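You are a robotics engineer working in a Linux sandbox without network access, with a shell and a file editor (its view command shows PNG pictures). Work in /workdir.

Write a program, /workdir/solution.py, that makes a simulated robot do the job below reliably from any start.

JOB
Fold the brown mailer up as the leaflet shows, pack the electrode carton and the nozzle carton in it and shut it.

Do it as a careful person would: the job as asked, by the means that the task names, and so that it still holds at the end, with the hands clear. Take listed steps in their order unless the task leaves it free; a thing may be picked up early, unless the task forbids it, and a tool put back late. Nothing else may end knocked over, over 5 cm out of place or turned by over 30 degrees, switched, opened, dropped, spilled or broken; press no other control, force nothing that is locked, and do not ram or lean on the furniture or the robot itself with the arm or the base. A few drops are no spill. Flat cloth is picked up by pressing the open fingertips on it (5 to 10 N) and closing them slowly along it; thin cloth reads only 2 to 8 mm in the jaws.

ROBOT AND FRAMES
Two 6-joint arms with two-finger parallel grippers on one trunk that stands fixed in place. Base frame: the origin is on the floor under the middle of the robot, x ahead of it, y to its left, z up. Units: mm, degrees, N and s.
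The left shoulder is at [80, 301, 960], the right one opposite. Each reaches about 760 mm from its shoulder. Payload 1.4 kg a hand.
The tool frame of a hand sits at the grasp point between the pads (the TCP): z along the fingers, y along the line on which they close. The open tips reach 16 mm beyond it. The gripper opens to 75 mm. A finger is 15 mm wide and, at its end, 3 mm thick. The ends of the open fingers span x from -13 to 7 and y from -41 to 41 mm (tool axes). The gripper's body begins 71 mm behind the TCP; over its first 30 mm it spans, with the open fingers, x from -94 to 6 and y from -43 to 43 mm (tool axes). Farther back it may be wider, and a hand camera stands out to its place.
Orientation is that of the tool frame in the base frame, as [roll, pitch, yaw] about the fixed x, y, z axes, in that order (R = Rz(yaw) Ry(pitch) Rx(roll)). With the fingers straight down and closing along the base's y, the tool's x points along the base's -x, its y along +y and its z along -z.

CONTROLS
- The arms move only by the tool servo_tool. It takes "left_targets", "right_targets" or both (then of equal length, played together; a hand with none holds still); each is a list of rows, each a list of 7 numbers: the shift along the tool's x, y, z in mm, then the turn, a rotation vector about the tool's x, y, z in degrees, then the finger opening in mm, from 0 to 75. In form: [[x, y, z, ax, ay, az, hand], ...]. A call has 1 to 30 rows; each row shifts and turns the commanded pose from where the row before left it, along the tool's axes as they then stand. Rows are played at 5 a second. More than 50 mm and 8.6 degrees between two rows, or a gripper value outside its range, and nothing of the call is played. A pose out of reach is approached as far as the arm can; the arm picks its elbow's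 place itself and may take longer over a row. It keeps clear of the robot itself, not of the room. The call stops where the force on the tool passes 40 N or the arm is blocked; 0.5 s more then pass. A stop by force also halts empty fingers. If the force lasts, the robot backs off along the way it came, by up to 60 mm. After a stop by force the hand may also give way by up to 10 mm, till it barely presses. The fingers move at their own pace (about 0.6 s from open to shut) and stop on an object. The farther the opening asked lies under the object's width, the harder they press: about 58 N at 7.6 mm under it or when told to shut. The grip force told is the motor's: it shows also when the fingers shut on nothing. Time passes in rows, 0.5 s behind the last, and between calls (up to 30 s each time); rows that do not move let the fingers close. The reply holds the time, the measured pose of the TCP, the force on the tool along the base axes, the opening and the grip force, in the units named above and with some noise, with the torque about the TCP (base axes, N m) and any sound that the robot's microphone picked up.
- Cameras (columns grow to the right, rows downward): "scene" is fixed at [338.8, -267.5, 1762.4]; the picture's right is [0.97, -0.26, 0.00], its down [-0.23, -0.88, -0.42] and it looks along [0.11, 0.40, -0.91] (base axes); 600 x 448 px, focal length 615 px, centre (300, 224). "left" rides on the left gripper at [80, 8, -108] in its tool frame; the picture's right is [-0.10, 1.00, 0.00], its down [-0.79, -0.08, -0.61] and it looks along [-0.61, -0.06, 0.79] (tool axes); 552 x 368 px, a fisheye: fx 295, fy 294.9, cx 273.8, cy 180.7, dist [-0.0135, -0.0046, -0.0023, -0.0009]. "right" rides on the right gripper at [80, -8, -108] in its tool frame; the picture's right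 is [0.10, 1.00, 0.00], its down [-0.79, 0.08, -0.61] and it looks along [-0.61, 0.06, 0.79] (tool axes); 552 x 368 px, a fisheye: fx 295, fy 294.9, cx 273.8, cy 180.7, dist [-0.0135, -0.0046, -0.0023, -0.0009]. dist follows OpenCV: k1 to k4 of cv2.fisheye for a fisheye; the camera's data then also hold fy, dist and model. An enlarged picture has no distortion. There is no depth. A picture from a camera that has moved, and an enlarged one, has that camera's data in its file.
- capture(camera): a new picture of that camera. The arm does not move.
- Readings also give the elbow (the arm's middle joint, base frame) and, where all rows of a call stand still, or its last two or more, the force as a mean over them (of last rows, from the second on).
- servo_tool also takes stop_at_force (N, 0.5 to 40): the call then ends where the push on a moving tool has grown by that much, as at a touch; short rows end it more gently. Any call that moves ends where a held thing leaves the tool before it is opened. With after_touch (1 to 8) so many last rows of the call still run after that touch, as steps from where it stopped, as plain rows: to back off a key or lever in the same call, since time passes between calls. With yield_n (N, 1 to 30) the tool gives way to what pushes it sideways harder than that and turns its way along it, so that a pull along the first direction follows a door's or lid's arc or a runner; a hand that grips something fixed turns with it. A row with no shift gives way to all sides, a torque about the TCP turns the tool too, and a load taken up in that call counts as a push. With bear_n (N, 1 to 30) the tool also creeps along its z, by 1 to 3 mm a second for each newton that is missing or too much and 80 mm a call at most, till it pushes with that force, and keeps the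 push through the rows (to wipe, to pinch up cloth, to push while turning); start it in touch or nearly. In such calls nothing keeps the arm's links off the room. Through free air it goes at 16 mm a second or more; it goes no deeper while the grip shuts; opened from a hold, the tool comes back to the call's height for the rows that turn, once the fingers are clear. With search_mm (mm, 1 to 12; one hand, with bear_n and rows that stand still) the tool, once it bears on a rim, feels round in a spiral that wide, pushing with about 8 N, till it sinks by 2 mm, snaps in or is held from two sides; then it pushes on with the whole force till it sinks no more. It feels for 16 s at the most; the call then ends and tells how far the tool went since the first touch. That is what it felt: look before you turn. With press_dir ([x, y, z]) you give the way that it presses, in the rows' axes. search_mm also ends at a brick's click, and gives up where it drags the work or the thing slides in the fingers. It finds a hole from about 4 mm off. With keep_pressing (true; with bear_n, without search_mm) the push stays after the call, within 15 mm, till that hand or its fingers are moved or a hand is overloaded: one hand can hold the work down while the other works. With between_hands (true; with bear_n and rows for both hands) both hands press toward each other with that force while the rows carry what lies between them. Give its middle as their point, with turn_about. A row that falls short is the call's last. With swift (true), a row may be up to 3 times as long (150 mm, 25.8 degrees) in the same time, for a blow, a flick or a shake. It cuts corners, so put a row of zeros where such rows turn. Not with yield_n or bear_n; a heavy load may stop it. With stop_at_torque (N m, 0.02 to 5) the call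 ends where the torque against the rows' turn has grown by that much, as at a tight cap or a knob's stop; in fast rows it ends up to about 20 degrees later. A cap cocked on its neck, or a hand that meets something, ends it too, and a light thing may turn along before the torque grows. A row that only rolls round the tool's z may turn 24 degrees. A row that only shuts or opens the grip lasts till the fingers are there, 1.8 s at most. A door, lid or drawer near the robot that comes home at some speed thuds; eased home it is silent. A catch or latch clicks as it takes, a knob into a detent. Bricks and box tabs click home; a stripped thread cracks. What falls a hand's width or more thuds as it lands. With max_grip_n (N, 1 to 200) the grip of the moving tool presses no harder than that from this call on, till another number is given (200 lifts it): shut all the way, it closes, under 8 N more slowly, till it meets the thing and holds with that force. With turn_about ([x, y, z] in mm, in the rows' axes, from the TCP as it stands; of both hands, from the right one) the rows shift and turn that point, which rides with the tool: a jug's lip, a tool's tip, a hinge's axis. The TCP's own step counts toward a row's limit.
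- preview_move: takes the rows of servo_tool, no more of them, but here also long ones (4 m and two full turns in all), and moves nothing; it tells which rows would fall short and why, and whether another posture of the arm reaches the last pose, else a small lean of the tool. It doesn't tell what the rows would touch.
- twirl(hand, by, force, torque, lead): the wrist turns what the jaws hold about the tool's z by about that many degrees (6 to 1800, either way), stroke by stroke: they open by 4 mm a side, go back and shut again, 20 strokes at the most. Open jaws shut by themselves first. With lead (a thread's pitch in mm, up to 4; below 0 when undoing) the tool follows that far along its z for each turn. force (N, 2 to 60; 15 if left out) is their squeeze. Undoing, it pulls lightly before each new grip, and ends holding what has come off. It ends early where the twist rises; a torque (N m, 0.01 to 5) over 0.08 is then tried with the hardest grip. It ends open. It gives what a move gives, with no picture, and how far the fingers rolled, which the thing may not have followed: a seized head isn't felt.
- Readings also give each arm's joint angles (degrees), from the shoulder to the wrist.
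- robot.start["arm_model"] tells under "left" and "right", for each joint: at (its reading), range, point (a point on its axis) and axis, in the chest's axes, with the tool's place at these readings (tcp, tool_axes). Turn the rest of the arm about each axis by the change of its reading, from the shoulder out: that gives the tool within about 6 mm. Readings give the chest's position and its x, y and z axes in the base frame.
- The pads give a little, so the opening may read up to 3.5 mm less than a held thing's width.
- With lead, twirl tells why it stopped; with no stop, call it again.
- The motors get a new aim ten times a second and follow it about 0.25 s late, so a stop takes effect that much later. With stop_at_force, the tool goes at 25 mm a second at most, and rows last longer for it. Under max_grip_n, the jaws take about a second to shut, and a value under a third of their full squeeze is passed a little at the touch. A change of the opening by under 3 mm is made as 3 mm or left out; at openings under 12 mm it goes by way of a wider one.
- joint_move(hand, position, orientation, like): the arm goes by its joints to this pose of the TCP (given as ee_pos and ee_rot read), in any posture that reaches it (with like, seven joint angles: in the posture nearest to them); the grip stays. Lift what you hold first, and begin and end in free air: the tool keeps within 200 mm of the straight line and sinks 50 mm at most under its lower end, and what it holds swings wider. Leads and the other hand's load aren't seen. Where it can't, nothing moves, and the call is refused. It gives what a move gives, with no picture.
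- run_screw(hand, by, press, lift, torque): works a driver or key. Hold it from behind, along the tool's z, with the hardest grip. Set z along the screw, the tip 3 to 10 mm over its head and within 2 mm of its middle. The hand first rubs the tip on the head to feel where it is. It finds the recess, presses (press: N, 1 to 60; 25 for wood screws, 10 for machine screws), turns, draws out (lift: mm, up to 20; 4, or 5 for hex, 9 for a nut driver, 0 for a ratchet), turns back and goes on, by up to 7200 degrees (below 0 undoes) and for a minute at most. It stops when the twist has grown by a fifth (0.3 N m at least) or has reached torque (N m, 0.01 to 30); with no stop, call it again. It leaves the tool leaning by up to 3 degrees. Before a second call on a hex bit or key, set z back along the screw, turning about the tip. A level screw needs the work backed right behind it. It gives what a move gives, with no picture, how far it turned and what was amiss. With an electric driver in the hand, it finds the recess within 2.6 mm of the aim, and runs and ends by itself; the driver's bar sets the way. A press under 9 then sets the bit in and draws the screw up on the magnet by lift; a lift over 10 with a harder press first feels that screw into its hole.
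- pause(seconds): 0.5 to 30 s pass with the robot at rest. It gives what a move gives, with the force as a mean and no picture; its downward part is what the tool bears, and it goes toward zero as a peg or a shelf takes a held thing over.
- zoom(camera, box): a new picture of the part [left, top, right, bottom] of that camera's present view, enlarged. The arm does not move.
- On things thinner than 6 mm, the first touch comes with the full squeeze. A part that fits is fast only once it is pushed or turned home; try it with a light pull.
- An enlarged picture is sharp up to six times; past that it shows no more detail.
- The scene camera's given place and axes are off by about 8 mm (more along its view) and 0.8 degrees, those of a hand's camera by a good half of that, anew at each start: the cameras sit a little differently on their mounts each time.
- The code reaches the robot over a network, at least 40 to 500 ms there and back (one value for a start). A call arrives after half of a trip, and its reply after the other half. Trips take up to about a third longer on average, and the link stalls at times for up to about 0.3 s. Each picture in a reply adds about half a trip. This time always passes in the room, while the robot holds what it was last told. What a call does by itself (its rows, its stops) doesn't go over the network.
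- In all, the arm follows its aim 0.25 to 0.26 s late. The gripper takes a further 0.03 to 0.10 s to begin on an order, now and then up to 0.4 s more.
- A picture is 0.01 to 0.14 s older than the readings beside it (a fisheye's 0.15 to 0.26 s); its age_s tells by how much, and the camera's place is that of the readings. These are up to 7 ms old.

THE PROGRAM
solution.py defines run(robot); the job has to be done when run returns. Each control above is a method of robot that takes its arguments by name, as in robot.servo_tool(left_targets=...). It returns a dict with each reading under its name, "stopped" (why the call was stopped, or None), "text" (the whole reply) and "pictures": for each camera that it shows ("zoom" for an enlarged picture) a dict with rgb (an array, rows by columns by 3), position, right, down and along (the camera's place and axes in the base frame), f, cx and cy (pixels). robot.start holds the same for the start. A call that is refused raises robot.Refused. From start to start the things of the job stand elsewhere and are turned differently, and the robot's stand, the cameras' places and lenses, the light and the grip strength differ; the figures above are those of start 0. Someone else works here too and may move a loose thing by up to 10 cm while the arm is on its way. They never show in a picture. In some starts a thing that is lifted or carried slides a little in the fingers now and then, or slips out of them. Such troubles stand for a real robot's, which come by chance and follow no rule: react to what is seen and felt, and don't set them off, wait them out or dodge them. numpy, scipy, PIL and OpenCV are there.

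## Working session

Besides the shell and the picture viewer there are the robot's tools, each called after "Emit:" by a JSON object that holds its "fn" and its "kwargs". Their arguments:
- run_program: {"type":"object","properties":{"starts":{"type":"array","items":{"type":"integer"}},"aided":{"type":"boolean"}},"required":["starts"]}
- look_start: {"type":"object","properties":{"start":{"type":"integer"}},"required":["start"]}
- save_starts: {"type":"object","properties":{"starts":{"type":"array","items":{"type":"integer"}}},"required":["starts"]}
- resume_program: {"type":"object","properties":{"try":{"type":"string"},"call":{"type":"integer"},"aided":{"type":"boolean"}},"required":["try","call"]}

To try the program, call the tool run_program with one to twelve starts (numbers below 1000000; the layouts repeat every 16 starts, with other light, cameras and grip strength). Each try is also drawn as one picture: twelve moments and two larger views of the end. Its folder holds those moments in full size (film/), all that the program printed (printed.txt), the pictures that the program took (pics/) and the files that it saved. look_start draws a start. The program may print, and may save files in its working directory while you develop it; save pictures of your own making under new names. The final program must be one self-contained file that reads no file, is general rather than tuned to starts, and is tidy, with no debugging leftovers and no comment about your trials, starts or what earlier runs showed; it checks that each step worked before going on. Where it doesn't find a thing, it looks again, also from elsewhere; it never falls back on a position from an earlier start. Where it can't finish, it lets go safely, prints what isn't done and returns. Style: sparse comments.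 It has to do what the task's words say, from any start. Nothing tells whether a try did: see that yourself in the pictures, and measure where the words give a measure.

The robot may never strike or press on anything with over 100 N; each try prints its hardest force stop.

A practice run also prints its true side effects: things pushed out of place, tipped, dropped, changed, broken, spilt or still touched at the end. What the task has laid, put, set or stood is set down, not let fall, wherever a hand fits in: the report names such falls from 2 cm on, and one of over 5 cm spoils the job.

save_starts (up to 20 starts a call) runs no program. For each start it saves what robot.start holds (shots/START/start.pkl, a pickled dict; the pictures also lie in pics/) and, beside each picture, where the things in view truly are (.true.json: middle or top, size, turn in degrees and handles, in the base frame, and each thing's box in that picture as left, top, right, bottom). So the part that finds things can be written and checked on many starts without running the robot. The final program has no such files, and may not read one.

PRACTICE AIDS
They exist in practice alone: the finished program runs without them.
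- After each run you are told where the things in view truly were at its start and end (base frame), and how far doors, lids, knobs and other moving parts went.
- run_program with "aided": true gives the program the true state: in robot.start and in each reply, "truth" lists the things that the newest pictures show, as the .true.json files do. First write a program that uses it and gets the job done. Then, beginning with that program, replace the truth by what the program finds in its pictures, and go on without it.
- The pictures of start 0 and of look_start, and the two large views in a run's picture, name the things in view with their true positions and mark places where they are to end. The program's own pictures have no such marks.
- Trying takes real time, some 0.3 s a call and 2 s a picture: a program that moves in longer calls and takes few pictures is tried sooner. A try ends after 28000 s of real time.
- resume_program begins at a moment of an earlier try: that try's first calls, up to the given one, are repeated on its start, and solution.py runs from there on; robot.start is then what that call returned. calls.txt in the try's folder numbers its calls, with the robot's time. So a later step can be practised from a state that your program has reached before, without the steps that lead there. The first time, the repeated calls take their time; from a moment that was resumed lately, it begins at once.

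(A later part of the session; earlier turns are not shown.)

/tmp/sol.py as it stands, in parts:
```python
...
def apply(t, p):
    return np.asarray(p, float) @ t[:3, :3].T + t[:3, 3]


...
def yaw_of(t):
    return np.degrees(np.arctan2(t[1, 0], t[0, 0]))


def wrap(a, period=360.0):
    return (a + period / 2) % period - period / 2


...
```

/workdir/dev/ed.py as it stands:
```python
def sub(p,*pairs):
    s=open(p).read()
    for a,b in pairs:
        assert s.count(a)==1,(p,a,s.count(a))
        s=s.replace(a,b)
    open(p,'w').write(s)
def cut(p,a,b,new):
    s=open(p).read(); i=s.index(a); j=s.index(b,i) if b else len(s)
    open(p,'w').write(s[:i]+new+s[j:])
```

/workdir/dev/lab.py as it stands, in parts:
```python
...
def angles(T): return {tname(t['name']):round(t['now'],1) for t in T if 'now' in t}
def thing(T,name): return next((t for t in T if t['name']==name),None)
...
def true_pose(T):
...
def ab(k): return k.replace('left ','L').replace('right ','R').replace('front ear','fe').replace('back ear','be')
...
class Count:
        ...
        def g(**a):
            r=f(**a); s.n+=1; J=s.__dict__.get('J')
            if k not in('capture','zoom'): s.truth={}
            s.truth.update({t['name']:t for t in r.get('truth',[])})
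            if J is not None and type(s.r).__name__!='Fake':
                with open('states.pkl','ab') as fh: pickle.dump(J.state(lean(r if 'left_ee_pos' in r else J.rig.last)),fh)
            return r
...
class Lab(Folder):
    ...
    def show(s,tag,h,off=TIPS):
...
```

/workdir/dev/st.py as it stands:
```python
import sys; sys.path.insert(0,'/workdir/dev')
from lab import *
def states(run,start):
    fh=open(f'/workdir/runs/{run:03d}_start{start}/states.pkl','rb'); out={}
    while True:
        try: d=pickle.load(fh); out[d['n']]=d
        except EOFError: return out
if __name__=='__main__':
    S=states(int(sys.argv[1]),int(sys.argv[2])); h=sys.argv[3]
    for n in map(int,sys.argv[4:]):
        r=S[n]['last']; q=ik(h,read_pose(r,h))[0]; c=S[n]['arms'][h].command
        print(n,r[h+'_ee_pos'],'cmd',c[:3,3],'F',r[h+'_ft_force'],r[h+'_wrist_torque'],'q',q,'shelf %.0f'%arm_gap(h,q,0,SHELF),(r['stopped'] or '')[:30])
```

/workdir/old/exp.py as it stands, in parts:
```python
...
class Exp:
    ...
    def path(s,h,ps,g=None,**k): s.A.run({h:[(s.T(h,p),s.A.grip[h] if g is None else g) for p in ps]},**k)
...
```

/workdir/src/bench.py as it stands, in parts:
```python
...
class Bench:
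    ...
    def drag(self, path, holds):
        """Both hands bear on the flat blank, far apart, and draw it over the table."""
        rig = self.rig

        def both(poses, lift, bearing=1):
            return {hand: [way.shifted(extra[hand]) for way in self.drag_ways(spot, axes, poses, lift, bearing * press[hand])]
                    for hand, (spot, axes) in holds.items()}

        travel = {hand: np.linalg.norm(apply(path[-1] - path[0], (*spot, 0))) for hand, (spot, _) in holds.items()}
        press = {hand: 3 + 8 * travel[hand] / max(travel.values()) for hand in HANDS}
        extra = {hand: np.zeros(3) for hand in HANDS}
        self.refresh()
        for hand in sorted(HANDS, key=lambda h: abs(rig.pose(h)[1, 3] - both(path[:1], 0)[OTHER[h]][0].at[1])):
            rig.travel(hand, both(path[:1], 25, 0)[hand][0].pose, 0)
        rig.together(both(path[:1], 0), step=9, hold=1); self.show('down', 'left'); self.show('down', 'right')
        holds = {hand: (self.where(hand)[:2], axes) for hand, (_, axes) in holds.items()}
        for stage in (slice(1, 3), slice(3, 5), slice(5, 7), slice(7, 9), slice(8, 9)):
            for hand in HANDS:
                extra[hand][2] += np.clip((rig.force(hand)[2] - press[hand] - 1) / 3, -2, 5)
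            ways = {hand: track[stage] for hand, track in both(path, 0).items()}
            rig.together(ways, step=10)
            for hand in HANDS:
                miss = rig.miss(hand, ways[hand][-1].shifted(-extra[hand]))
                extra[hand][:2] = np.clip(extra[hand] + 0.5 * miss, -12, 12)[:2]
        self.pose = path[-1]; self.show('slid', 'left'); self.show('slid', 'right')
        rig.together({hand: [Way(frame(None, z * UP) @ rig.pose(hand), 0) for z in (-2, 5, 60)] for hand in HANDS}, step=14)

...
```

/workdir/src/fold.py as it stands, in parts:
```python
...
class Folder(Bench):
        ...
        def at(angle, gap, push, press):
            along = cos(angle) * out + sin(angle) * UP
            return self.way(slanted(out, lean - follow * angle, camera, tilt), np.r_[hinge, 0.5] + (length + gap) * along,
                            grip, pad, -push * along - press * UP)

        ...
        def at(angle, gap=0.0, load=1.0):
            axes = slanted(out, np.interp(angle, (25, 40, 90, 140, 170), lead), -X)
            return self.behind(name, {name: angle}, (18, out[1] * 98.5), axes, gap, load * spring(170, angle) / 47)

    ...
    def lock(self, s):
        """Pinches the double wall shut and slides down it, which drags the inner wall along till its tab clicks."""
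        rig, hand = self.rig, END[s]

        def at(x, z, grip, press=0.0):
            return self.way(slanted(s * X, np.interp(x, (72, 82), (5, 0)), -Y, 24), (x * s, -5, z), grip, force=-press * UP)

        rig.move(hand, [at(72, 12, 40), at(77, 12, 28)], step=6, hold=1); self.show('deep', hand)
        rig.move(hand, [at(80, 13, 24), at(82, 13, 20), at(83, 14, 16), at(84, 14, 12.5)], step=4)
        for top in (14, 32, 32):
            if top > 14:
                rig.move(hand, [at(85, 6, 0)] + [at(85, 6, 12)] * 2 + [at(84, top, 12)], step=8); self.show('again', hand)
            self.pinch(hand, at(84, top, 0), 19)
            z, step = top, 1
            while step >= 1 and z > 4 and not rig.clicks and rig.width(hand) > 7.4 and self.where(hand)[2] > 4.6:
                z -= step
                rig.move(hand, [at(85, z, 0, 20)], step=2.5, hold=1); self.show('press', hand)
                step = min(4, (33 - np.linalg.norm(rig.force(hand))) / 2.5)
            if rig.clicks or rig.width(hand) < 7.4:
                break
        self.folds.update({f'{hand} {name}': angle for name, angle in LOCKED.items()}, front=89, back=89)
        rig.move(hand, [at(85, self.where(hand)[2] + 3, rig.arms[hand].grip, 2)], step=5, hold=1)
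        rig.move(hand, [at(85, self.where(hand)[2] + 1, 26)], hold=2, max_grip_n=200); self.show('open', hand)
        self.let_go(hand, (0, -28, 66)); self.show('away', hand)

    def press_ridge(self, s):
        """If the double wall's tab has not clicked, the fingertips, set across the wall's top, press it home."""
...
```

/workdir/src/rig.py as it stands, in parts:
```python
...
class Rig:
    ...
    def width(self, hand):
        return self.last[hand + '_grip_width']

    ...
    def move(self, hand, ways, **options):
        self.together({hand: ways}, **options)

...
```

Emit:
{"fn": "run_program", "kwargs": {"starts": [96,97,98,99,100,101,102,103,104,105,106,107], "aided": true}}

```text
start 96: the program ran to its end; ended at 994 s after 433 calls; force stops 0; side effects: none; picture: runs/094_start96/film.png
truly, at the start (base frame, mm): brown mailer middle [453.0, 150.0, 741.0], turned -125.0 degrees; electrode carton middle [400.0, 385.0, 748.0], turned -27.0 degrees; brown mailer inside top [456.0, 147.0, 743.0], turned -125.0 degrees; nozzle carton middle [399.0, -64.0, 748.0], turned 71.0 degrees; brown mailer front wall middle [387.0, 196.0, 741.0], turned to 0.0 degrees (shut 90.0, open 0.0); brown mailer left front ear middle [449.0, 283.0, 741.0], turned to -0.0 degrees (shut 90.0, open 0.0); brown mailer right front ear middle [326.0, 107.0, 741.0], turned to -0.0 degrees (shut 90.0, open 0.0); brown mailer left outer wall middle [520.0, 246.0, 741.0], turned to -0.0 degrees (shut 90.0, open 0.0); brown mailer right outer wall middle [385.0, 53.0, 741.0], turned to -0.0 degrees (shut 90.0, open 0.0); brown mailer left wall top middle [539.0, 273.0, 741.0], turned to -0.0 degrees (shut 90.0, open 0.0); brown mailer right wall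 top middle [366.0, 26.0, 741.0], turned to -0.0 degrees (shut 90.0, open 0.0); brown mailer left inner wall middle [557.0, 299.0, 741.0], turned to -0.0 degrees (shut 90.0, open 0.0); brown mailer right inner wall middle [348.0, 0.0, 741.0], turned to -0.0 degrees (shut 90.0, open 0.0); brown mailer back wall middle [519.0, 103.0, 741.0], turned to -0.0 degrees (shut 90.0, open 0.0); brown mailer left back ear middle [580.0, 192.0, 741.0], turned to 0.0 degrees (shut 90.0, open 0.0); brown mailer right back ear middle [457.0, 16.0, 741.0], turned to 0.0 degrees (shut 90.0, open 0.0)
truly, at the end (base frame, mm): brown mailer middle [383.0, -6.0, 741.0], turned -91.0 degrees
truly, parts that move: brown mailer front wall turns from 90 (shut) to 0 (open) degrees: 0 at the start, -0.2 to 147.5 on the way, 89.2 at the end; brown mailer left front ear turns from 90 (shut) to 0 (open) degrees: -0 at the start, -30.2 to 147.7 on the way, 89.5 at the end; brown mailer right front ear turns from 90 (shut) to 0 (open) degrees: -0 at the start, -30.2 to 148.4 on the way, 89.4 at the end; brown mailer left outer wall turns from 90 (shut) to 0 (open) degrees: -0 at the start, -0.4 to 90.4 on the way, 89.6 at the end; brown mailer right outer wall turns from 90 (shut) to 0 (open) degrees: -0 at the start, -0.1 to 90.4 on the way, 89.6 at the end; brown mailer left wall top turns from 90 (shut) to 0 (open) degrees: -0 at the start, -0 to 78.9 on the way, 78.2 at the end; brown mailer right wall top turns from 90 (shut) to 0 (open) degrees: -0 at the start, -0 to 99.5 on the way, 81.7 at the end; brown mailer left inner wall turns from 90 (shut) to 0 (open) degrees: -0 at the start, -0 to 111.7 on the way, 101 at the end
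done 433 994

start 97: the program ran to its end; ended at 887 s after 424 calls; force stops 0; side effects: none; picture: runs/094_start97/film.png
truly, at the start (base frame, mm): brown mailer middle [435.0, -82.0, 741.0], turned -62.0 degrees; electrode carton middle [583.0, 248.0, 748.0], turned 35.0 degrees; brown mailer inside top [439.0, -80.0, 743.0], turned -62.0 degrees; nozzle carton middle [577.0, -315.0, 748.0], turned -31.0 degrees; brown mailer right front ear middle [415.0, -214.0, 741.0], turned to -0.0 degrees (shut 90.0, open 0.0); brown mailer left inner wall middle [350.0, 80.0, 741.0], turned to -0.0 degrees (shut 90.0, open 0.0); brown mailer right inner wall middle [520.0, -244.0, 741.0], turned to -0.0 degrees (shut 90.0, open 0.0)
truly, at the end (base frame, mm): brown mailer middle [392.0, -4.0, 741.0], turned -90.0 degrees; electrode carton middle [375.0, -1.0, 751.0], turned -88.0 degrees
truly, parts that move: brown mailer right front ear turns from 90 (shut) to 0 (open) degrees: -0 at the start, -48.1 to 149.5 on the way, 89.4 at the end; brown mailer left inner wall turns from 90 (shut) to 0 (open) degrees: -0 at the start, -1.6 to 110.4 on the way, 98.9 at the end; brown mailer right inner wall turns from 90 (shut) to 0 (open) degrees: -0 at the start, -1.6 to 110.6 on the way, 97.8 at the end; brown mailer left wall top turns from 90 (shut) to 0 (open) degrees: -0 at the start, -0 to 84.6 on the way, 80.3 at the end; brown mailer left outer wall turns from 90 (shut) to 0 (open) degrees: -0 at the start, -0 to 90.4 on the way, 89.6 at the end; brown mailer left front ear turns from 90 (shut) to 0 (open) degrees: -0 at the start, -48.1 to 146.5 on the way, 89.4 at the end; brown mailer left back ear turns from 90 (shut) to 0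 (open) degrees: 0 at the start, -53.2 to 152.1 on the way, 89.5 at the end; brown mailer front wall turns from 90 (shut) to 0 (open) degrees: 0 at the start, 0 to 152 on the way, 89.3 at the end
done 424 887

start 98: the program ran to its end; ended at 980 s after 456 calls; force stops 0; side effects: none; picture: runs/094_start98/film.png
truly, at the start (base frame, mm): brown mailer middle [494.0, 38.0, 741.0], turned -121.0 degrees; electrode carton middle [392.0, 269.0, 748.0], turned 107.0 degrees; brown mailer inside top [497.0, 36.0, 743.0], turned -121.0 degrees; nozzle carton middle [563.0, -365.0, 748.0], turned -169.0 degrees; brown mailer front wall middle [425.0, 80.0, 741.0], turned to 0.0 degrees (shut 90.0, open 0.0); brown mailer right front ear middle [370.0, -13.0, 741.0], turned to -0.0 degrees (shut 90.0, open 0.0); brown mailer left front ear middle [481.0, 171.0, 741.0], turned to -0.0 degrees (shut 90.0, open 0.0); brown mailer right outer wall middle [433.0, -63.0, 741.0], turned to -0.0 degrees (shut 90.0, open 0.0); brown mailer right wall top middle [416.0, -91.0, 741.0], turned to -0.0 degrees (shut 90.0, open 0.0); brown mailer right inner wall middle [400.0, -118.0, 741.0], turned to -0.0 degrees (shut 90.0, open 0.0); brown mailer left outer wall middle [554.0, 139.0, 741.0], turned to -0.0 degrees (shut 90.0, open 0.0); brown mailer left wall top middle [571.0, 168.0, 741.0], turned to -0.0 degrees (shut 90.0, open 0.0); brown mailer back wall middle [563.0, -4.0, 741.0], turned to -0.0 degrees (shut 90.0, open 0.0); brown mailer right back ear middle [507.0, -95.0, 741.0], turned to 0.0 degrees (shut 90.0, open 0.0); brown mailer left inner wall middle [588.0, 195.0, 741.0], turned to -0.0 degrees (shut 90.0, open 0.0); brown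 mailer left back ear middle [617.0, 89.0, 741.0], turned to 0.0 degrees (shut 90.0, open 0.0)
truly, at the end (base frame, mm): brown mailer middle [390.0, 3.0, 741.0], turned -88.0 degrees; electrode carton middle [367.0, 2.0, 751.0], turned 92.0 degrees
truly, parts that move: brown mailer front wall turns from 90 (shut) to 0 (open) degrees: 0 at the start, 0 to 149.8 on the way, 89.2 at the end; brown mailer right front ear turns from 90 (shut) to 0 (open) degrees: -0 at the start, -39.6 to 149.7 on the way, 89.4 at the end; brown mailer left front ear turns from 90 (shut) to 0 (open) degrees: -0 at the start, -39.6 to 145.9 on the way, 89.4 at the end; brown mailer right outer wall turns from 90 (shut) to 0 (open) degrees: -0 at the start, -0.1 to 90.4 on the way, 89.6 at the end; brown mailer right wall top turns from 90 (shut) to 0 (open) degrees: -0 at the start, -0.2 to 99.4 on the way, 80.8 at the end; brown mailer right inner wall turns from 90 (shut) to 0 (open) degrees: -0 at the start, -0 to 110.6 on the way, 98.4 at the end; brown mailer left outer wall turns from 90 (shut) to 0 (open) degrees: -0 at the start, -0.5 to 90.3 on the way, 89.6 at the end; brown mailer left wall top turns from 90 (shut) to 0 (open) degrees: -0 at the start, -0 to 87.9 on the way, 80.9 at the end
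done 456 980

start 99: the program ran to its end; ended at 871 s after 418 calls; force stops 0; side effects: none; picture: runs/094_start99/film.png
truly, at the start (base frame, mm): brown mailer middle [460.0, 28.0, 741.0], turned -92.0 degrees; electrode carton middle [508.0, 475.0, 748.0], turned 65.0 degrees; brown mailer inside top [464.0, 28.0, 743.0], turned -92.0 degrees; nozzle carton middle [414.0, -238.0, 748.0], turned 34.0 degrees; brown mailer right front ear middle [377.0, -77.0, 741.0], turned to -0.0 degrees (shut 90.0, open 0.0); brown mailer front wall middle [379.0, 30.0, 741.0], turned to 0.0 degrees (shut 90.0, open 0.0); brown mailer right outer wall middle [456.0, -90.0, 741.0], turned to -0.0 degrees (shut 90.0, open 0.0); brown mailer right wall top middle [455.0, -123.0, 741.0], turned to -0.0 degrees (shut 90.0, open 0.0); brown mailer right inner wall middle [454.0, -155.0, 741.0], turned to -0.0 degrees (shut 90.0, open 0.0); brown mailer left front ear middle [384.0, 138.0, 741.0], turned to -0.0 degrees (shut 90.0, open 0.0); brown mailer right back ear middle [536.0, -82.0, 741.0], turned to 0.0 degrees (shut 90.0, open 0.0); brown mailer back wall middle [541.0, 25.0, 741.0], turned to -0.0 degrees (shut 90.0, open 0.0); brown mailer left outer wall middle [463.0, 146.0, 741.0], turned to -0.0 degrees (shut 90.0, open 0.0); brown mailer left wall top middle [465.0, 179.0, 741.0], turned to -0.0 degrees (shut 90.0, open 0.0); brown mailer left inner wall middle [466.0, 211.0, 741.0], turned to -0.0 degrees (shut 90.0, open 0.0); brown mailer left back ear middle [543.0, 133.0, 741.0], turned to 0.0 degrees (shut 90.0, open 0.0)
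truly, at the end (base frame, mm): 
truly, parts that move: brown mailer right front ear turns from 90 (shut) to 0 (open) degrees: -0 at the start, -41.7 to 147.6 on the way, 89.4 at the end; brown mailer front wall turns from 90 (shut) to 0 (open) degrees: 0 at the start, 0 to 150.3 on the way, 89.1 at the end; brown mailer right outer wall turns from 90 (shut) to 0 (open) degrees: -0 at the start, -0 to 90.4 on the way, 89.6 at the end; brown mailer right wall top turns from 90 (shut) to 0 (open) degrees: -0 at the start, -0 to 99.5 on the way, 81.2 at the end; brown mailer right inner wall turns from 90 (shut) to 0 (open) degrees: -0 at the start, -0 to 110.2 on the way, 98 at the end; brown mailer left front ear turns from 90 (shut) to 0 (open) degrees: -0 at the start, -41.7 to 145.8 on the way, 89.4 at the end; brown mailer right back ear turns from 90 (shut) to 0 (open) degrees: 0 at the start, -41.1 to 145.7 on the way, 89.5 at the end; brown mailer back wall turns from 90 (shut) to 0 (open) degrees: -0 at the start, -0 to 150.2 on the way, 91.3 at the end
done 418 871

start 100: the program ran to its end; ended at 1026 s after 471 calls; force stops 0; side effects: none; picture: runs/094_start100/film.png
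truly, at the start (base frame, mm): brown mailer middle [472.0, 30.0, 741.0], turned -98.0 degrees; electrode carton middle [575.0, 295.0, 748.0], turned -168.0 degrees; brown mailer inside top [476.0, 29.0, 743.0], turned -98.0 degrees; nozzle carton middle [528.0, -245.0, 748.0], turned -153.0 degrees; brown mailer right inner wall middle [446.0, -151.0, 741.0], turned to -0.0 degrees (shut 90.0, open 0.0); brown mailer left inner wall middle [499.0, 211.0, 741.0], turned to -0.0 degrees (shut 90.0, open 0.0); brown mailer left front ear middle [409.0, 148.0, 741.0], turned to -0.0 degrees (shut 90.0, open 0.0)
truly, at the end (base frame, mm): brown mailer middle [379.0, 5.0, 741.0], turned -89.0 degrees
truly, parts that move: brown mailer right inner wall turns from 90 (shut) to 0 (open) degrees: -0 at the start, -0 to 110.1 on the way, 97.9 at the end; brown mailer left inner wall turns from 90 (shut) to 0 (open) degrees: -0 at the start, -0 to 111.1 on the way, 98.8 at the end; brown mailer left front ear turns from 90 (shut) to 0 (open) degrees: -0 at the start, -50 to 151 on the way, 89.4 at the end; brown mailer front wall turns from 90 (shut) to 0 (open) degrees: 0 at the start, 0 to 152.6 on the way, 89.2 at the end; brown mailer left outer wall turns from 90 (shut) to 0 (open) degrees: -0 at the start, -0.2 to 90.4 on the way, 89.6 at the end; brown mailer left wall top turns from 90 (shut) to 0 (open) degrees: -0 at the start, -0 to 87.6 on the way, 80.4 at the end; brown mailer right front ear turns from 90 (shut) to 0 (open) degrees: -0 at the start, -50 to 149.9 on the way, 89.4 at the end; brown mailer back wall turns from 90 (shut) to 0 (open) degrees: -0 at the start, -0 to 155.3 on the way, 91.2 at the end
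done 471 1026

start 101: the program ran to its end; ended at 959 s after 454 calls; force stops 1, the hardest at 40 N; side effects: none; picture: runs/094_start101/film.png
truly, at the start (base frame, mm): brown mailer middle [306.0, 29.0, 741.0], turned -108.0 degrees; electrode carton middle [262.0, 405.0, 748.0], turned -146.0 degrees; brown mailer inside top [309.0, 28.0, 743.0], turned -108.0 degrees; nozzle carton middle [319.0, -223.0, 748.0], turned -38.0 degrees; brown mailer left inner wall middle [361.0, 203.0, 741.0], turned to -0.0 degrees (shut 90.0, open 0.0); brown mailer left wall top middle [351.0, 173.0, 741.0], turned to -0.0 degrees (shut 90.0, open 0.0); brown mailer right outer wall middle [270.0, -84.0, 741.0], turned to -0.0 degrees (shut 90.0, open 0.0); brown mailer right wall top middle [260.0, -115.0, 741.0], turned to -0.0 degrees (shut 90.0, open 0.0); brown mailer right front ear middle [197.0, -50.0, 741.0], turned to -0.0 degrees (shut 90.0, open 0.0); brown mailer left outer wall middle [341.0, 141.0, 741.0], turned to -0.0 degrees (shut 90.0, open 0.0); brown mailer right back ear middle [349.0, -97.0, 741.0], turned to 0.0 degrees (shut 90.0, open 0.0); brown mailer right inner wall middle [251.0, -145.0, 741.0], turned to -0.0 degrees (shut 90.0, open 0.0); brown mailer front wall middle [229.0, 53.0, 741.0], turned to 0.0 degrees (shut 90.0, open 0.0); brown mailer left front ear middle [262.0, 155.0, 741.0], turned to -0.0 degrees (shut 90.0, open 0.0); brown mailer back wall middle [383.0, 4.0, 741.0], turned to -0.0 degrees (shut 90.0, open 0.0); brown mailer left back ear middle [414.0, 107.0, 741.0], turned to 0.0 degrees (shut 90.0, open 0.0)
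truly, at the end (base frame, mm): brown mailer middle [402.0, -7.0, 741.0], turned -89.0 degrees; electrode carton middle [379.0, -7.0, 751.0], turned 92.0 degrees
truly, parts that move: brown mailer left inner wall turns from 90 (shut) to 0 (open) degrees: -0 at the start, -1.6 to 111.1 on the way, 97.6 at the end; brown mailer left wall top turns from 90 (shut) to 0 (open) degrees: -0 at the start, -0.2 to 91.1 on the way, 81.7 at the end; brown mailer right outer wall turns from 90 (shut) to 0 (open) degrees: -0 at the start, -0.1 to 90.4 on the way, 89.6 at the end; brown mailer right wall top turns from 90 (shut) to 0 (open) degrees: -0 at the start, -0 to 99 on the way, 82 at the end; brown mailer right front ear turns from 90 (shut) to 0 (open) degrees: -0 at the start, -49.6 to 145.8 on the way, 89.4 at the end; brown mailer left outer wall turns from 90 (shut) to 0 (open) degrees: -0 at the start, -0.1 to 90.4 on the way, 89.6 at the end; brown mailer right back ear turns from 90 (shut) to 0 (open) degrees: 0 at the start, -57.9 to 148.2 on the way, 89.5 at the end; brown mailer right inner wall turns from 90 (shut) to 0 (open) degrees: -0 at the start, -0 to 100.2 on the way, 97.2 at the end
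done 454 958 Looking again: a hand has met something in its way.

start 102: the program ran to its end; ended at 971 s after 432 calls; force stops 0; side effects: none; picture: runs/094_start102/film.png
truly, at the start (base frame, mm): brown mailer middle [417.0, -25.0, 741.0], turned -127.0 degrees; electrode carton middle [296.0, 194.0, 748.0], turned -157.0 degrees; brown mailer inside top [420.0, -27.0, 743.0], turned -127.0 degrees; nozzle carton middle [405.0, -233.0, 748.0], turned 96.0 degrees; brown mailer right wall top middle [326.0, -146.0, 741.0], turned to -0.0 degrees (shut 90.0, open 0.0); brown mailer right inner wall middle [307.0, -171.0, 741.0], turned to -0.0 degrees (shut 90.0, open 0.0); brown mailer right outer wall middle [346.0, -119.0, 741.0], turned to -0.0 degrees (shut 90.0, open 0.0); brown mailer right back ear middle [416.0, -159.0, 741.0], turned to 0.0 degrees (shut 90.0, open 0.0); brown mailer right front ear middle [289.0, -63.0, 741.0], turned to -0.0 degrees (shut 90.0, open 0.0); brown mailer right lid wing middle [486.0, -200.0, 741.0], turned to 0.0 degrees (shut 90.0, open 0.0); brown mailer back wall middle [482.0, -74.0, 741.0], turned to -0.0 degrees (shut 90.0, open 0.0); brown mailer left front ear middle [417.0, 109.0, 741.0], turned to -0.0 degrees (shut 90.0, open 0.0); brown mailer lid middle [545.0, -121.0, 741.0], turned to -0.0 degrees (shut 90.0, open 0.0); brown mailer front wall middle [352.0, 23.0, 741.0], turned to 0.0 degrees (shut 90.0, open 0.0); brown mailer left outer wall middle [487.0, 69.0, 741.0], turned to -0.0 degrees (shut 90.0, open 0.0); brown mailer tuck flap middle [606.0, -167.0, 741.0], turned to -0.0 degrees (shut 90.0, open 0.0)
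truly, at the end (base frame, mm): brown mailer middle [412.0, -1.0, 741.0], turned -90.0 degrees; electrode carton middle [391.0, 1.0, 751.0], turned 88.0 degrees
truly, parts that move: brown mailer right wall top turns from 90 (shut) to 0 (open) degrees: -0 at the start, -0 to 99.5 on the way, 81.8 at the end; brown mailer right inner wall turns from 90 (shut) to 0 (open) degrees: -0 at the start, -0 to 110.4 on the way, 97.4 at the end; brown mailer right outer wall turns from 90 (shut) to 0 (open) degrees: -0 at the start, -0 to 90.4 on the way, 89.6 at the end; brown mailer right back ear turns from 90 (shut) to 0 (open) degrees: 0 at the start, -63.7 to 145.1 on the way, 89.5 at the end; brown mailer right front ear turns from 90 (shut) to 0 (open) degrees: -0 at the start, -47.9 to 150.1 on the way, 89.4 at the end; brown mailer right lid wing turns from 90 (shut) to 0 (open) degrees: 0 at the start, 0 to 157.1 on the way, 92.8 at the end; brown mailer back wall turns from 90 (shut) to 0 (open) degrees: -0 at the start, -0.1 to 156.6 on the way, 91.2 at the end; brown mailer left front ear turns from 90 (shut) to 0 (open) degrees: -0 at the start, -47.9 to 144.6 on the way, 89.4 at the end
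done 432 970

start 103: the program ran to its end; ended at 1046 s after 426 calls; force stops 0; side effects: none; picture: runs/094_start103/film.png
truly, at the start (base frame, mm): brown mailer middle [483.0, 33.0, 741.0], turned -94.0 degrees; electrode carton middle [454.0, 395.0, 748.0], turned -39.0 degrees; brown mailer inside top [487.0, 33.0, 743.0], turned -94.0 degrees; nozzle carton middle [406.0, -315.0, 748.0], turned -103.0 degrees; brown mailer right front ear middle [396.0, -68.0, 741.0], turned to -0.0 degrees (shut 90.0, open 0.0); brown mailer front wall middle [403.0, 39.0, 741.0], turned to 0.0 degrees (shut 90.0, open 0.0); brown mailer right outer wall middle [475.0, -84.0, 741.0], turned to -0.0 degrees (shut 90.0, open 0.0); brown mailer right wall top middle [473.0, -117.0, 741.0], turned to -0.0 degrees (shut 90.0, open 0.0); brown mailer right inner wall middle [470.0, -149.0, 741.0], turned to -0.0 degrees (shut 90.0, open 0.0); brown mailer left front ear middle [411.0, 146.0, 741.0], turned to -0.0 degrees (shut 90.0, open 0.0); brown mailer right back ear middle [555.0, -79.0, 741.0], turned to 0.0 degrees (shut 90.0, open 0.0); brown mailer back wall middle [564.0, 28.0, 741.0], turned to -0.0 degrees (shut 90.0, open 0.0); brown mailer left outer wall middle [492.0, 151.0, 741.0], turned to -0.0 degrees (shut 90.0, open 0.0); brown mailer left wall top middle [494.0, 184.0, 741.0], turned to -0.0 degrees (shut 90.0, open 0.0); brown mailer left inner wall middle [496.0, 216.0, 741.0], turned to -0.0 degrees (shut 90.0, open 0.0)
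truly, at the end (base frame, mm): brown mailer middle [401.0, 1.0, 741.0], turned -89.0 degrees; electrode carton middle [380.0, 3.0, 751.0], turned -88.0 degrees
truly, parts that move: brown mailer right front ear turns from 90 (shut) to 0 (open) degrees: -0 at the start, -50.8 to 148.1 on the way, 89.4 at the end; brown mailer front wall turns from 90 (shut) to 0 (open) degrees: 0 at the start, 0 to 152.8 on the way, 89.3 at the end; brown mailer right outer wall turns from 90 (shut) to 0 (open) degrees: -0 at the start, -0 to 90.4 on the way, 89.6 at the end; brown mailer right wall top turns from 90 (shut) to 0 (open) degrees: -0 at the start, -0 to 99.4 on the way, 81.9 at the end; brown mailer right inner wall turns from 90 (shut) to 0 (open) degrees: -0 at the start, -0.8 to 110.6 on the way, 97.3 at the end; brown mailer left front ear turns from 90 (shut) to 0 (open) degrees: -0 at the start, -50.8 to 149.6 on the way, 89.4 at the end; brown mailer right back ear turns from 90 (shut) to 0 (open) degrees: 0 at the start, -64.1 to 146.5 on the way, 89.5 at the end; brown mailer back wall turns from 90 (shut) to 0 (open) degrees: -0 at the start, -0.1 to 156.7 on the way, 91.2 at the end
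done 426 1046

start 104: the program ran to its end; ended at 893 s after 423 calls; force stops 0; side effects: none; picture: runs/094_start104/film.png
truly, at the start (base frame, mm): brown mailer middle [318.0, 148.0, 741.0], turned 63.0 degrees; electrode carton middle [507.0, 399.0, 748.0], turned 170.0 degrees; brown mailer inside top [315.0, 150.0, 743.0], turned 63.0 degrees; nozzle carton middle [441.0, -290.0, 748.0], turned 6.0 degrees; brown mailer right lid wing middle [219.0, 308.0, 741.0], turned to 0.0 degrees (shut 90.0, open 0.0); brown mailer right back ear middle [296.0, 279.0, 741.0], turned to 0.0 degrees (shut 90.0, open 0.0); brown mailer right inner wall middle [401.0, 311.0, 741.0], turned to -0.0 degrees (shut 90.0, open 0.0); brown mailer right wall top middle [386.0, 282.0, 741.0], turned to -0.0 degrees (shut 90.0, open 0.0); brown mailer lid middle [175.0, 220.0, 741.0], turned to -0.0 degrees (shut 90.0, open 0.0); brown mailer right outer wall middle [372.0, 253.0, 741.0], turned to -0.0 degrees (shut 90.0, open 0.0); brown mailer back wall middle [246.0, 184.0, 741.0], turned to -0.0 degrees (shut 90.0, open 0.0); brown mailer left inner wall middle [236.0, -16.0, 741.0], turned to -0.0 degrees (shut 90.0, open 0.0)
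truly, at the end (base frame, mm): brown mailer middle [397.0, 6.0, 741.0], turned -89.0 degrees; electrode carton middle [377.0, 6.0, 751.0], turned 91.0 degrees
truly, parts that move: brown mailer right lid wing turns from 90 (shut) to 0 (open) degrees: 0 at the start, 0 to 155 on the way, 91.6 at the end; brown mailer right back ear turns from 90 (shut) to 0 (open) degrees: 0 at the start, -64.3 to 152 on the way, 89.5 at the end; brown mailer right inner wall turns from 90 (shut) to 0 (open) degrees: -0 at the start, -0 to 110.6 on the way, 97.8 at the end; brown mailer right wall top turns from 90 (shut) to 0 (open) degrees: -0 at the start, -0 to 99.5 on the way, 81.4 at the end; brown mailer lid turns from 90 (shut) to 0 (open) degrees: -0 at the start, -24.8 to 91.5 on the way, 91.5 at the end; brown mailer right outer wall turns from 90 (shut) to 0 (open) degrees: -0 at the start, -0 to 90.4 on the way, 89.6 at the end; brown mailer back wall turns from 90 (shut) to 0 (open) degrees: -0 at the start, -0.1 to 156.7 on the way, 91.2 at the end; brown mailer left inner wall turns from 90 (shut) to 0 (open) degrees: -0 at the start, -0 to 110.5 on the way, 99.8 at the end
done 423 892

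start 105: the program ran to its end; ended at 912 s after 418 calls; force stops 0; side effects: none; picture: runs/094_start105/film.png
truly, at the start (base frame, mm): brown mailer middle [399.0, -125.0, 741.0], turned -9.0 degrees; electrode carton middle [424.0, 269.0, 748.0], turned 83.0 degrees; brown mailer inside top [400.0, -121.0, 743.0], turned -9.0 degrees; nozzle carton middle [288.0, -336.0, 748.0], turned -141.0 degrees; brown mailer left lid wing middle [327.0, 49.0, 741.0], turned to 0.0 degrees (shut 90.0, open 0.0); brown mailer front wall middle [386.0, -204.0, 741.0], turned to 0.0 degrees (shut 90.0, open 0.0); brown mailer left back ear middle [305.0, -29.0, 741.0], turned to 0.0 degrees (shut 90.0, open 0.0); brown mailer right front ear middle [493.0, -220.0, 741.0], turned to -0.0 degrees (shut 90.0, open 0.0); brown mailer left front ear middle [281.0, -187.0, 741.0], turned to -0.0 degrees (shut 90.0, open 0.0); brown mailer left wall top middle [250.0, -101.0, 741.0], turned to -0.0 degrees (shut 90.0, open 0.0); brown mailer left inner wall middle [218.0, -96.0, 741.0], turned to -0.0 degrees (shut 90.0, open 0.0); brown mailer left outer wall middle [282.0, -106.0, 741.0], turned to -0.0 degrees (shut 90.0, open 0.0); brown mailer lid middle [424.0, 34.0, 741.0], turned to -0.0 degrees (shut 90.0, open 0.0); brown mailer back wall middle [412.0, -45.0, 741.0], turned to -0.0 degrees (shut 90.0, open 0.0); brown mailer tuck flap middle [436.0, 109.0, 741.0], turned to -0.0 degrees (shut 90.0, open 0.0); brown mailer right outer wall middle [516.0, -143.0, 741.0], turned to -0.0 degrees (shut 90.0, open 0.0)
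truly, at the end (base frame, mm): brown mailer middle [404.0, 9.0, 741.0], turned -90.0 degrees
truly, parts that move: brown mailer left lid wing turns from 90 (shut) to 0 (open) degrees: 0 at the start, 0 to 159.6 on the way, 94.3 at the end; brown mailer front wall turns from 90 (shut) to 0 (open) degrees: 0 at the start, 0 to 150.2 on the way, 89.2 at the end; brown mailer left back ear turns from 90 (shut) to 0 (open) degrees: 0 at the start, -65.7 to 148.7 on the way, 89.5 at the end; brown mailer right front ear turns from 90 (shut) to 0 (open) degrees: -0 at the start, -41.5 to 148.5 on the way, 89.4 at the end; brown mailer left front ear turns from 90 (shut) to 0 (open) degrees: -0 at the start, -41.5 to 148.5 on the way, 89.4 at the end; brown mailer left wall top turns from 90 (shut) to 0 (open) degrees: -0 at the start, -0.1 to 87.7 on the way, 80.4 at the end; brown mailer left inner wall turns from 90 (shut) to 0 (open) degrees: -0 at the start, -1.6 to 111.3 on the way, 98.8 at the end; brown mailer left outer wall turns from 90 (shut) to 0 (open) degrees: -0 at the start, -0 to 90.3 on the way, 89.6 at the end
done 418 912

start 106: the program ran to its end; ended at 993 s after 438 calls; force stops 0; side effects: none; picture: runs/094_start106/film.png
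truly, at the start (base frame, mm): brown mailer middle [491.0, 46.0, 741.0], turned -165.0 degrees; electrode carton middle [453.0, 341.0, 748.0], turned -15.0 degrees; brown mailer inside top [492.0, 43.0, 743.0], turned -165.0 degrees; nozzle carton middle [451.0, -252.0, 748.0], turned 61.0 degrees; brown mailer right inner wall middle [314.0, 0.0, 741.0], turned to -0.0 degrees (shut 90.0, open 0.0); brown mailer right wall top middle [345.0, 8.0, 741.0], turned to -0.0 degrees (shut 90.0, open 0.0); brown mailer right outer wall middle [377.0, 16.0, 741.0], turned to -0.0 degrees (shut 90.0, open 0.0); brown mailer right back ear middle [407.0, -58.0, 741.0], turned to 0.0 degrees (shut 90.0, open 0.0); brown mailer right front ear middle [367.0, 96.0, 741.0], turned to -0.0 degrees (shut 90.0, open 0.0); brown mailer right lid wing middle [437.0, -134.0, 741.0], turned to 0.0 degrees (shut 90.0, open 0.0); brown mailer back wall middle [512.0, -32.0, 741.0], turned to -0.0 degrees (shut 90.0, open 0.0); brown mailer front wall middle [470.0, 124.0, 741.0], turned to 0.0 degrees (shut 90.0, open 0.0); brown mailer lid middle [532.0, -109.0, 741.0], turned to -0.0 degrees (shut 90.0, open 0.0); brown mailer tuck flap middle [551.0, -182.0, 741.0], turned to -0.0 degrees (shut 90.0, open 0.0); brown mailer left back ear middle [615.0, -3.0, 741.0], turned to 0.0 degrees (shut 90.0, open 0.0); brown mailer left lid wing middle [627.0, -84.0, 741.0], turned to 0.0 degrees (shut 90.0, open 0.0)
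truly, at the end (base frame, mm): brown mailer middle [413.0, -3.0, 741.0], turned -89.0 degrees
truly, parts that move: brown mailer right inner wall turns from 90 (shut) to 0 (open) degrees: -0 at the start, -1.6 to 99.9 on the way, 97 at the end; brown mailer right wall top turns from 90 (shut) to 0 (open) degrees: -0 at the start, -0.2 to 99.4 on the way, 82.2 at the end; brown mailer right outer wall turns from 90 (shut) to 0 (open) degrees: -0 at the start, -0 to 90.4 on the way, 89.6 at the end; brown mailer right back ear turns from 90 (shut) to 0 (open) degrees: 0 at the start, -45.2 to 148.6 on the way, 89.5 at the end; brown mailer right front ear turns from 90 (shut) to 0 (open) degrees: -0 at the start, -44.1 to 148.2 on the way, 89.4 at the end; brown mailer right lid wing turns from 90 (shut) to 0 (open) degrees: 0 at the start, 0 to 159.4 on the way, 94.4 at the end; brown mailer back wall turns from 90 (shut) to 0 (open) degrees: -0 at the start, -0.1 to 151.2 on the way, 91.3 at the end; brown mailer front wall turns from 90 (shut) to 0 (open) degrees: 0 at the start, 0 to 150.9 on the way, 89.2 at the end
done 438 992

start 107: the program ran to its end; ended at 1126 s after 454 calls; force stops 0; side effects: none; picture: runs/094_start107/film.png
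truly, at the start (base frame, mm): brown mailer middle [367.0, -92.0, 741.0], turned -83.0 degrees; electrode carton middle [573.0, 164.0, 748.0], turned -171.0 degrees; brown mailer inside top [371.0, -92.0, 743.0], turned -83.0 degrees; nozzle carton middle [507.0, -287.0, 748.0], turned -75.0 degrees; brown mailer right inner wall middle [390.0, -274.0, 741.0], turned to -0.0 degrees (shut 90.0, open 0.0); brown mailer right wall top middle [386.0, -242.0, 741.0], turned to -0.0 degrees (shut 90.0, open 0.0); brown mailer left inner wall middle [345.0, 89.0, 741.0], turned to -0.0 degrees (shut 90.0, open 0.0); brown mailer right front ear middle [302.0, -209.0, 741.0], turned to -0.0 degrees (shut 90.0, open 0.0); brown mailer right outer wall middle [382.0, -209.0, 741.0], turned to -0.0 degrees (shut 90.0, open 0.0); brown mailer left wall top middle [349.0, 57.0, 741.0], turned to -0.0 degrees (shut 90.0, open 0.0)
truly, at the end (base frame, mm): brown mailer middle [398.0, 3.0, 741.0], turned -89.0 degrees; electrode carton middle [378.0, 3.0, 751.0], turned 94.0 degrees
truly, parts that move: brown mailer right inner wall turns from 90 (shut) to 0 (open) degrees: -0 at the start, -1.6 to 110.3 on the way, 97.9 at the end; brown mailer right wall top turns from 90 (shut) to 0 (open) degrees: -0 at the start, -0 to 99.5 on the way, 81.3 at the end; brown mailer left inner wall turns from 90 (shut) to 0 (open) degrees: -0 at the start, -1.6 to 111.3 on the way, 98.2 at the end; brown mailer right front ear turns from 90 (shut) to 0 (open) degrees: -0 at the start, -44 to 149.1 on the way, 89.4 at the end; brown mailer right outer wall turns from 90 (shut) to 0 (open) degrees: -0 at the start, -0 to 90.4 on the way, 89.6 at the end; brown mailer left wall top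 turns from 90 (shut) to 0 (open) degrees: -0 at the start, -0 to 89.3 on the way, 81 at the end; brown mailer left front ear turns from 90 (shut) to 0 (open) degrees: -0 at the start, -44 to 149 on the way, 89.4 at the end; brown mailer front wall turns from 90 (shut) to 0 (open) degrees: 0 at the start, 0 to 150.9 on the way, 89.3 at the end
done 454 1126 Looking again: the nozzle carton has slipped out.
```

```bash
cd /workdir; cat > dev/final.py <<'E'
import sys; sys.path.insert(0,'/workdir/dev')
from st import *
import re
for d in sorted(glob.glob(f'/workdir/runs/{sys.argv[1]}_start*'),key=lambda d:int(d.split('start')[1])):
    run,st=map(int,re.findall(r'(\d+)_start(\d+)',d)[0]); S=states(run,st); A={}; C={}; P=None
    for n in sorted(S):
        T=S[n]['last'].get('truth',[]); A.update(angles(T)); p=true_pose(T); P=P if p is None else p
        for c in CARTONS:
            t=thing(T,c+' carton')
            if t and P is not None: C[c[0]]=(*apply(inv(P),t['centre']).round().astype(int).tolist(),round(wrap(t['yaw']-yaw_of(P),180)),round(t['tilt']))
    L=open(d+'/log.txt').read()
    print(st,*[f'{ab(k)}={A.get(k,-1):.0f}' for k in ('lid','tuck','left wing','right wing','left top','right top')],C,'clicks',L.count('heard=click'),'ridge',L.count(' ridge '),'pinches',len(re.findall(r' pinch [lr].*g[89]\.',L)))
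E
python3 dev/final.py 094; grep -B6 -A3 'passed its' runs/094_start101/log.txt | cut -c1-150 | uniq; grep -A32 '== 12' runs/094_start96/log.txt | grep -A40 rolled | grep -v 'held thing' | cut -c1-130;  grep -A12 '== 13' runs/094_start96/log.txt | cut -c1-130
```

```text
96 lid=92 tuck=88 Lwing=90 Rwing=94 Ltop=78 Rtop=82 {'e': (0, -21, 11, 3, 0), 'n': (-4, 26, 11, 2, 0)} clicks 2 ridge 0 pinches 8
97 lid=92 tuck=88 Lwing=95 Rwing=89 Ltop=80 Rtop=81 {'e': (-3, -17, 11, 2, 0), 'n': (-3, 28, 11, 1, 0)} clicks 2 ridge 0 pinches 3
98 lid=92 tuck=88 Lwing=93 Rwing=93 Ltop=81 Rtop=81 {'e': (0, -23, 11, 0, 0), 'n': (0, 25, 11, -2, 0)} clicks 2 ridge 0 pinches 4
99 lid=91 tuck=88 Lwing=92 Rwing=91 Ltop=81 Rtop=81 {'e': (-1, -23, 11, -1, 0), 'n': (-3, 24, 11, 0, 0)} clicks 2 ridge 0 pinches 2
100 lid=92 tuck=88 Lwing=92 Rwing=94 Ltop=80 Rtop=81 {'e': (-5, -19, 11, -5, 0), 'n': (-2, 26, 11, 2, 0)} clicks 2 ridge 0 pinches 3
101 lid=92 tuck=88 Lwing=95 Rwing=94 Ltop=82 Rtop=82 {'e': (0, -23, 11, 1, 0), 'n': (-3, 28, 11, -1, 0)} clicks 2 ridge 0 pinches 3
102 lid=92 tuck=88 Lwing=93 Rwing=93 Ltop=82 Rtop=82 {'e': (-2, -21, 11, -2, 0), 'n': (-1, 26, 11, -1, 0)} clicks 2 ridge 0 pinches 2
103 lid=92 tuck=88 Lwing=95 Rwing=94 Ltop=82 Rtop=82 {'e': (-2, -21, 11, 1, 0), 'n': (-3, 28, 11, -1, 0)} clicks 2 ridge 0 pinches 2
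104 lid=92 tuck=88 Lwing=94 Rwing=92 Ltop=79 Rtop=81 {'e': (0, -20, 11, 0, 0), 'n': (-4, 29, 11, 1, 0)} clicks 2 ridge 0 pinches 10
105 lid=92 tuck=88 Lwing=94 Rwing=93 Ltop=80 Rtop=90 {'e': (6, -22, 11, 3, 0), 'n': (-4, 25, 11, -1, 0)} clicks 2 ridge 0 pinches 7
106 lid=91 tuck=88 Lwing=92 Rwing=94 Ltop=81 Rtop=82 {'e': (-1, -21, 11, 0, 0), 'n': (-1, 27, 11, 1, 0)} clicks 2 ridge 0 pinches 5
107 lid=92 tuck=88 Lwing=95 Rwing=93 Ltop=81 Rtop=81 {'e': (0, -20, 11, 3, 0), 'n': (-1, 28, 11, -2, 0)} clicks 2 ridge 0 pinches 6
71 slid l [-60  81   5] [1 3 5] g0.0/36 -6,-3/-7/0 
71 slid r [120 -29   4] [-2 -5 10] g0.0/38  
75 LOOK lay_out 3 sup 0.94/477 err -1.1,-2.1/-0.1 t 129
DRAG [([276.0, -25.0], -44), ([327.0, -40.0], 0)] [[-55.0, 135.0], [118.0, -30.0]]
78 down l [-58 137   3] [-2  2 12] g0.0/36 1,2/0/0 
78 down r [118 -40   3] [ 1 -6 23] g0.0/38  
INTERRUPTED stopped in row 6 (right hand): the force on the tool passed its limit at 40 N (the readings are from after the stop); the commanded pose i
Looking again: a hand has met something in its way.
96 LOOK regain 3 sup 0.95/629 err -0.8,0.0/-0.2 t 169
98 LOOK lay_out 1 sup 0.96/242 err -0.5,-0.4/0.1 t 174
245 rolled l [-69  -5  33] [-3 -2  3] g38.9/0  Linner=62.5 Ltop=72.3 Louter=90.4 Lfe=90.0 Lbe=89.9 front=81.2
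246 deep l [-75  -2  14] [-1 -2  2] g28.2/1  Linner=83.8 Ltop=75.6 back=88.3
249 pinch l [-85  -2  14] [1 2 0] g8.6/38  Linner=111.7 Ltop=68.3
251 pinch l [-85  -2  14] [-2 -1  0] g8.6/31  
253 pinch l [-85  -2  14] [0 1 0] g8.8/16  
254 press l [-87  -4  10] [-2 -2 24] g9.0/16 -1,0/0/0 Linner=105.6 Ltop=74.6
255 press l [-88  -6   6] [-1 -3 26] g9.0/17  Linner=103.5 Ltop=76.8
256 press l [-88  -6   4] [-2 -2 26] g9.0/18  Linner=101.4 Ltop=78.9
257 again l [-84  -3  32] [ 0  1 -2] g12.1/0  Ltop=77.2 front=88.5 heard=click
259 pinch l [-85  -3  32] [-2 -1  0] g8.8/34  Linner=103.1
261 pinch l [-85  -3  33] [0 1 0] g8.8/28  Linner=104.0 Ltop=76.3
263 pinch l [-85  -4  32] [0 2 1] g8.8/27  
265 pinch l [-86  -3  32] [-2 -2  0] g8.8/26 -2,0/0/0 Linner=105.2 Ltop=75.0
267 open l [-84  -2  34] [-1 -2  0] g26.0/0 -2,-1/1/0 Ltop=73.9
268 away l [-83 -29 101] [ 1  1 -1] g26.0/0 -2,0/0/0 
274 LOOK side 2 sup 0.92/618 err 0.4,0.0/-0.2 Ltop=74(+8) t 606
== 13 the left tab 274
== 14 the right side wall 274
277 hold l [-45 -10   0] [-3 -3 28] g0.0/44 0,0/0/0 
278 hold l [-43  -9   3] [-5 -5 25] g0.0/44  
edge at 0.0
281 down r [219 -28   1] [ 0  0 12] g59.8/0  
== 13 the left tab 274
== 14 the right side wall 274
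277 hold l [-45 -10   0] [-3 -3 28] g0.0/44 0,0/0/0 
278 hold l [-43  -9   3] [-5 -5 25] g0.0/44  
edge at 0.0
281 down r [219 -28   1] [ 0  0 12] g59.8/0  
282 edge r [207 -28   2] [10 -1  2] g60.7/4  
283 up r [180 -29  68] [3 0 0] g60.3/0  Rinner=14.5 Rtop=31.9 Router=12.4
284 off r [220 -29  36] [-1 -1  1] g60.1/0  Rinner=0.7 Rtop=12.7 Router=-0.0
286 LOOK raise_edge 2 sup 0.85/325 err 1.0,0.5/-0.3 Linner=105(-7) Ltop=74(+8) Rinner=1(+3) Rtop=13(-10) Router=-0(+4) t 633
edge at 15.0
289 in r [196  -9   5] [ 2  2 -3] g0.0/44 -1,0/0/0 Rinner=2.2 Rtop=15.3 Router=2.0
291 rolled r [69 -7 32] [ 3 -2  4] g38.5/1 0,0/0/0 Rinner=33.9 Rtop=99.5 Router=90.4 Rfe=90.0 Rbe=90.0
```

```bash
cd /workdir; python3 - <<'E'
import sys; sys.path.insert(0,'dev')
from ed import *
sub('src/fold.py',
("""            if top > 14:
                rig.move(hand, [at(85, 6, 0)] + [at(85, 6, 12)] * 2 + [at(84, top, 12)], step=8); self.show('again', hand)
""",""),
("""            if rig.clicks or rig.width(hand) < 7.4:
                break
""","""            if rig.clicks or rig.width(hand) < 7.4:
                break
            rig.move(hand, [at(85, 6, 0)] + [at(85, 6, 12)] * 2 + [at(84, 32, 12)], step=8); self.show('again', hand)
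            if rig.clicks:
                # A tab that catches only as the fingers let go is not all the way home yet.
                rig.clicks = 0
                break
"""))
sub('src/bench.py',("for stage in (slice(1, 3),","for stage in (slice(0, 1), slice(1, 3),"))
E
grep -n -E 'joints\(|doubt' src/*.py; cat dev/build.py; grep -h -E ' (over|ridge|off) [lr] ' runs/08[0-6]*/log.txt runs/07[6-9]*/log.txt | grep -B1 -A1 ridge | cut -c1-120 | head -50
```

```text
src/kin.py:111:def joints(reply, hand):
src/see.py:201:        self.doubt = np.sqrt(np.diag(np.linalg.inv(certainty)))[:size]
import re,sys,ast
HEAD='''"""Folds the brown mailer, packs the electrode and nozzle cartons and shuts it.

The flat blank is the calibration target for the cameras and arms. A jointed model of it is
fitted to the pictures after each step, and all moves are planned on that model.
Lengths are in mm, angles in degrees, forces in N.
"""
import contextlib
import itertools
import re

import cv2
import numpy as np
from scipy.spatial import ConvexHull, cKDTree
from scipy.spatial.transform import Rotation as Ro
'''
PARTS={'kin':'Frames and kinematics','shapes':'The shapes of the mailer and the arms','rig':'Moving the arms','see':'Finding things in pictures','eyes':'The cameras','bench':'Looking, picking and laying out','fold':'Folding, packing and shutting'}
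out=HEAD
for name,title in PARTS.items():
    s=open(f'/workdir/src/{name}.py').read()
    s=re.sub(r'^(from \S+ import .*|import .*)\n','',s,flags=re.M)
    s=re.sub(r'^def log\(.*\n.*\n\n\n','',s,flags=re.M)
    s=re.sub(r'; self\.show\(.*$','',s,flags=re.M)
    s=re.sub(r"^ *(self\.show(_found)?\(|(if k: )?log\(|print\('(edge at|carry)').*\n",'',s,flags=re.M)
    out+=f'\n\n# --- {title}\n\n'+s.strip('\n')+'\n'
out=out.replace('import Rotation as Ro\n\n\n#','import Rotation as Ro\n\n#')
tree=ast.parse(out)
names=[n.name for n in ast.walk(tree) if isinstance(n,(ast.FunctionDef,ast.ClassDef))]+[t.id for n in tree.body if isinstance(n,ast.Assign) for t in ast.walk(n.targets[0]) if isinstance(t,ast.Name)]
print('unused:',[n for n in set(names) if len(re.findall(r'\b'+n+r'\b',out))<2],'left:',re.findall(r'.*(?:\bshow\(|[^.]\blog\(|print\().*',out))
print(len(out.split('\n')),'lines; longest',max(map(len,out.split('\n'))))
open(sys.argv[1] if len(sys.argv)>1 else '/workdir/solution.py','w').write(out)
245 over l [-82  -7  69] [0 1 1] g0.0/39 1,1/0/0 Linner=72.8 Ltop=42.5 Louter=50.5
246 ridge l [-80  -8  62] [ 1 -3 15] g0.0/40  Linner=78.9 Ltop=39.7 Lfe=87.3 Louter=54.7 Lbe=97.5
247 ridge l [-76  -8  60] [ 2 -4 20] g0.0/40  Linner=81.7 Ltop=36.8 Lfe=96.1 Louter=58.5 Lbe=106.9 back=82.9
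248 off l [-78  -7  94] [ 1 -1 -2] g0.0/39  Linner=66.8 Ltop=38.5 Lfe=84.2 Lbe=87.3 Louter=51.3
```

```bash
cd /workdir; sed -n 108,114p src/kin.py; sed -n 190,203p src/see.py; grep -n 'joints(' dev/*.py | head -3
```

```text
    return min((q - Q_LO).min(), (Q_HI - q).min(), q[2] - 30)


def joints(reply, hand):
    return np.array(reply[hand + '_joint angles'], float)[[0, 1, 3, 4, 5, 6]]


            misses = np.concatenate(misses, axis=1)
            valid = np.isfinite(misses[0])
            miss, slopes, step = misses[0, valid], (misses[1:, valid] - misses[0, valid]).T / 0.1, 0 * slack
            for scale in np.linspace(reach / 2, max(0.8, reach / 5), 6):
                weight = 0.25 / (1 + ((miss + slopes @ step) / scale) ** 2) ** 2
                certainty = slopes.T * weight @ slopes + np.diag(slack ** -2)
                step = -np.linalg.solve(certainty, slopes.T * weight @ miss + np.r_[self.x - self.prior, shifts] / slack ** 2)
            self.x, shifts = self.x + step[:size], shifts + step[size:]
        self.panel, self.local, self.normal, self.edge, self.outer = map(np.concatenate, zip(*found))
        self.met = valid.copy()
        self.met[valid] = abs(miss + slopes @ step) < 2
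        self.doubt = np.sqrt(np.diag(np.linalg.inv(certainty)))[:size]
        return self

dev/t_cal.py:48:        print(d['h'],n,round(e,2),'dTCP',apply(E,tcp)-tcp,'rot',untwist(E)[3:],joints(d['r'],d['h']))
```

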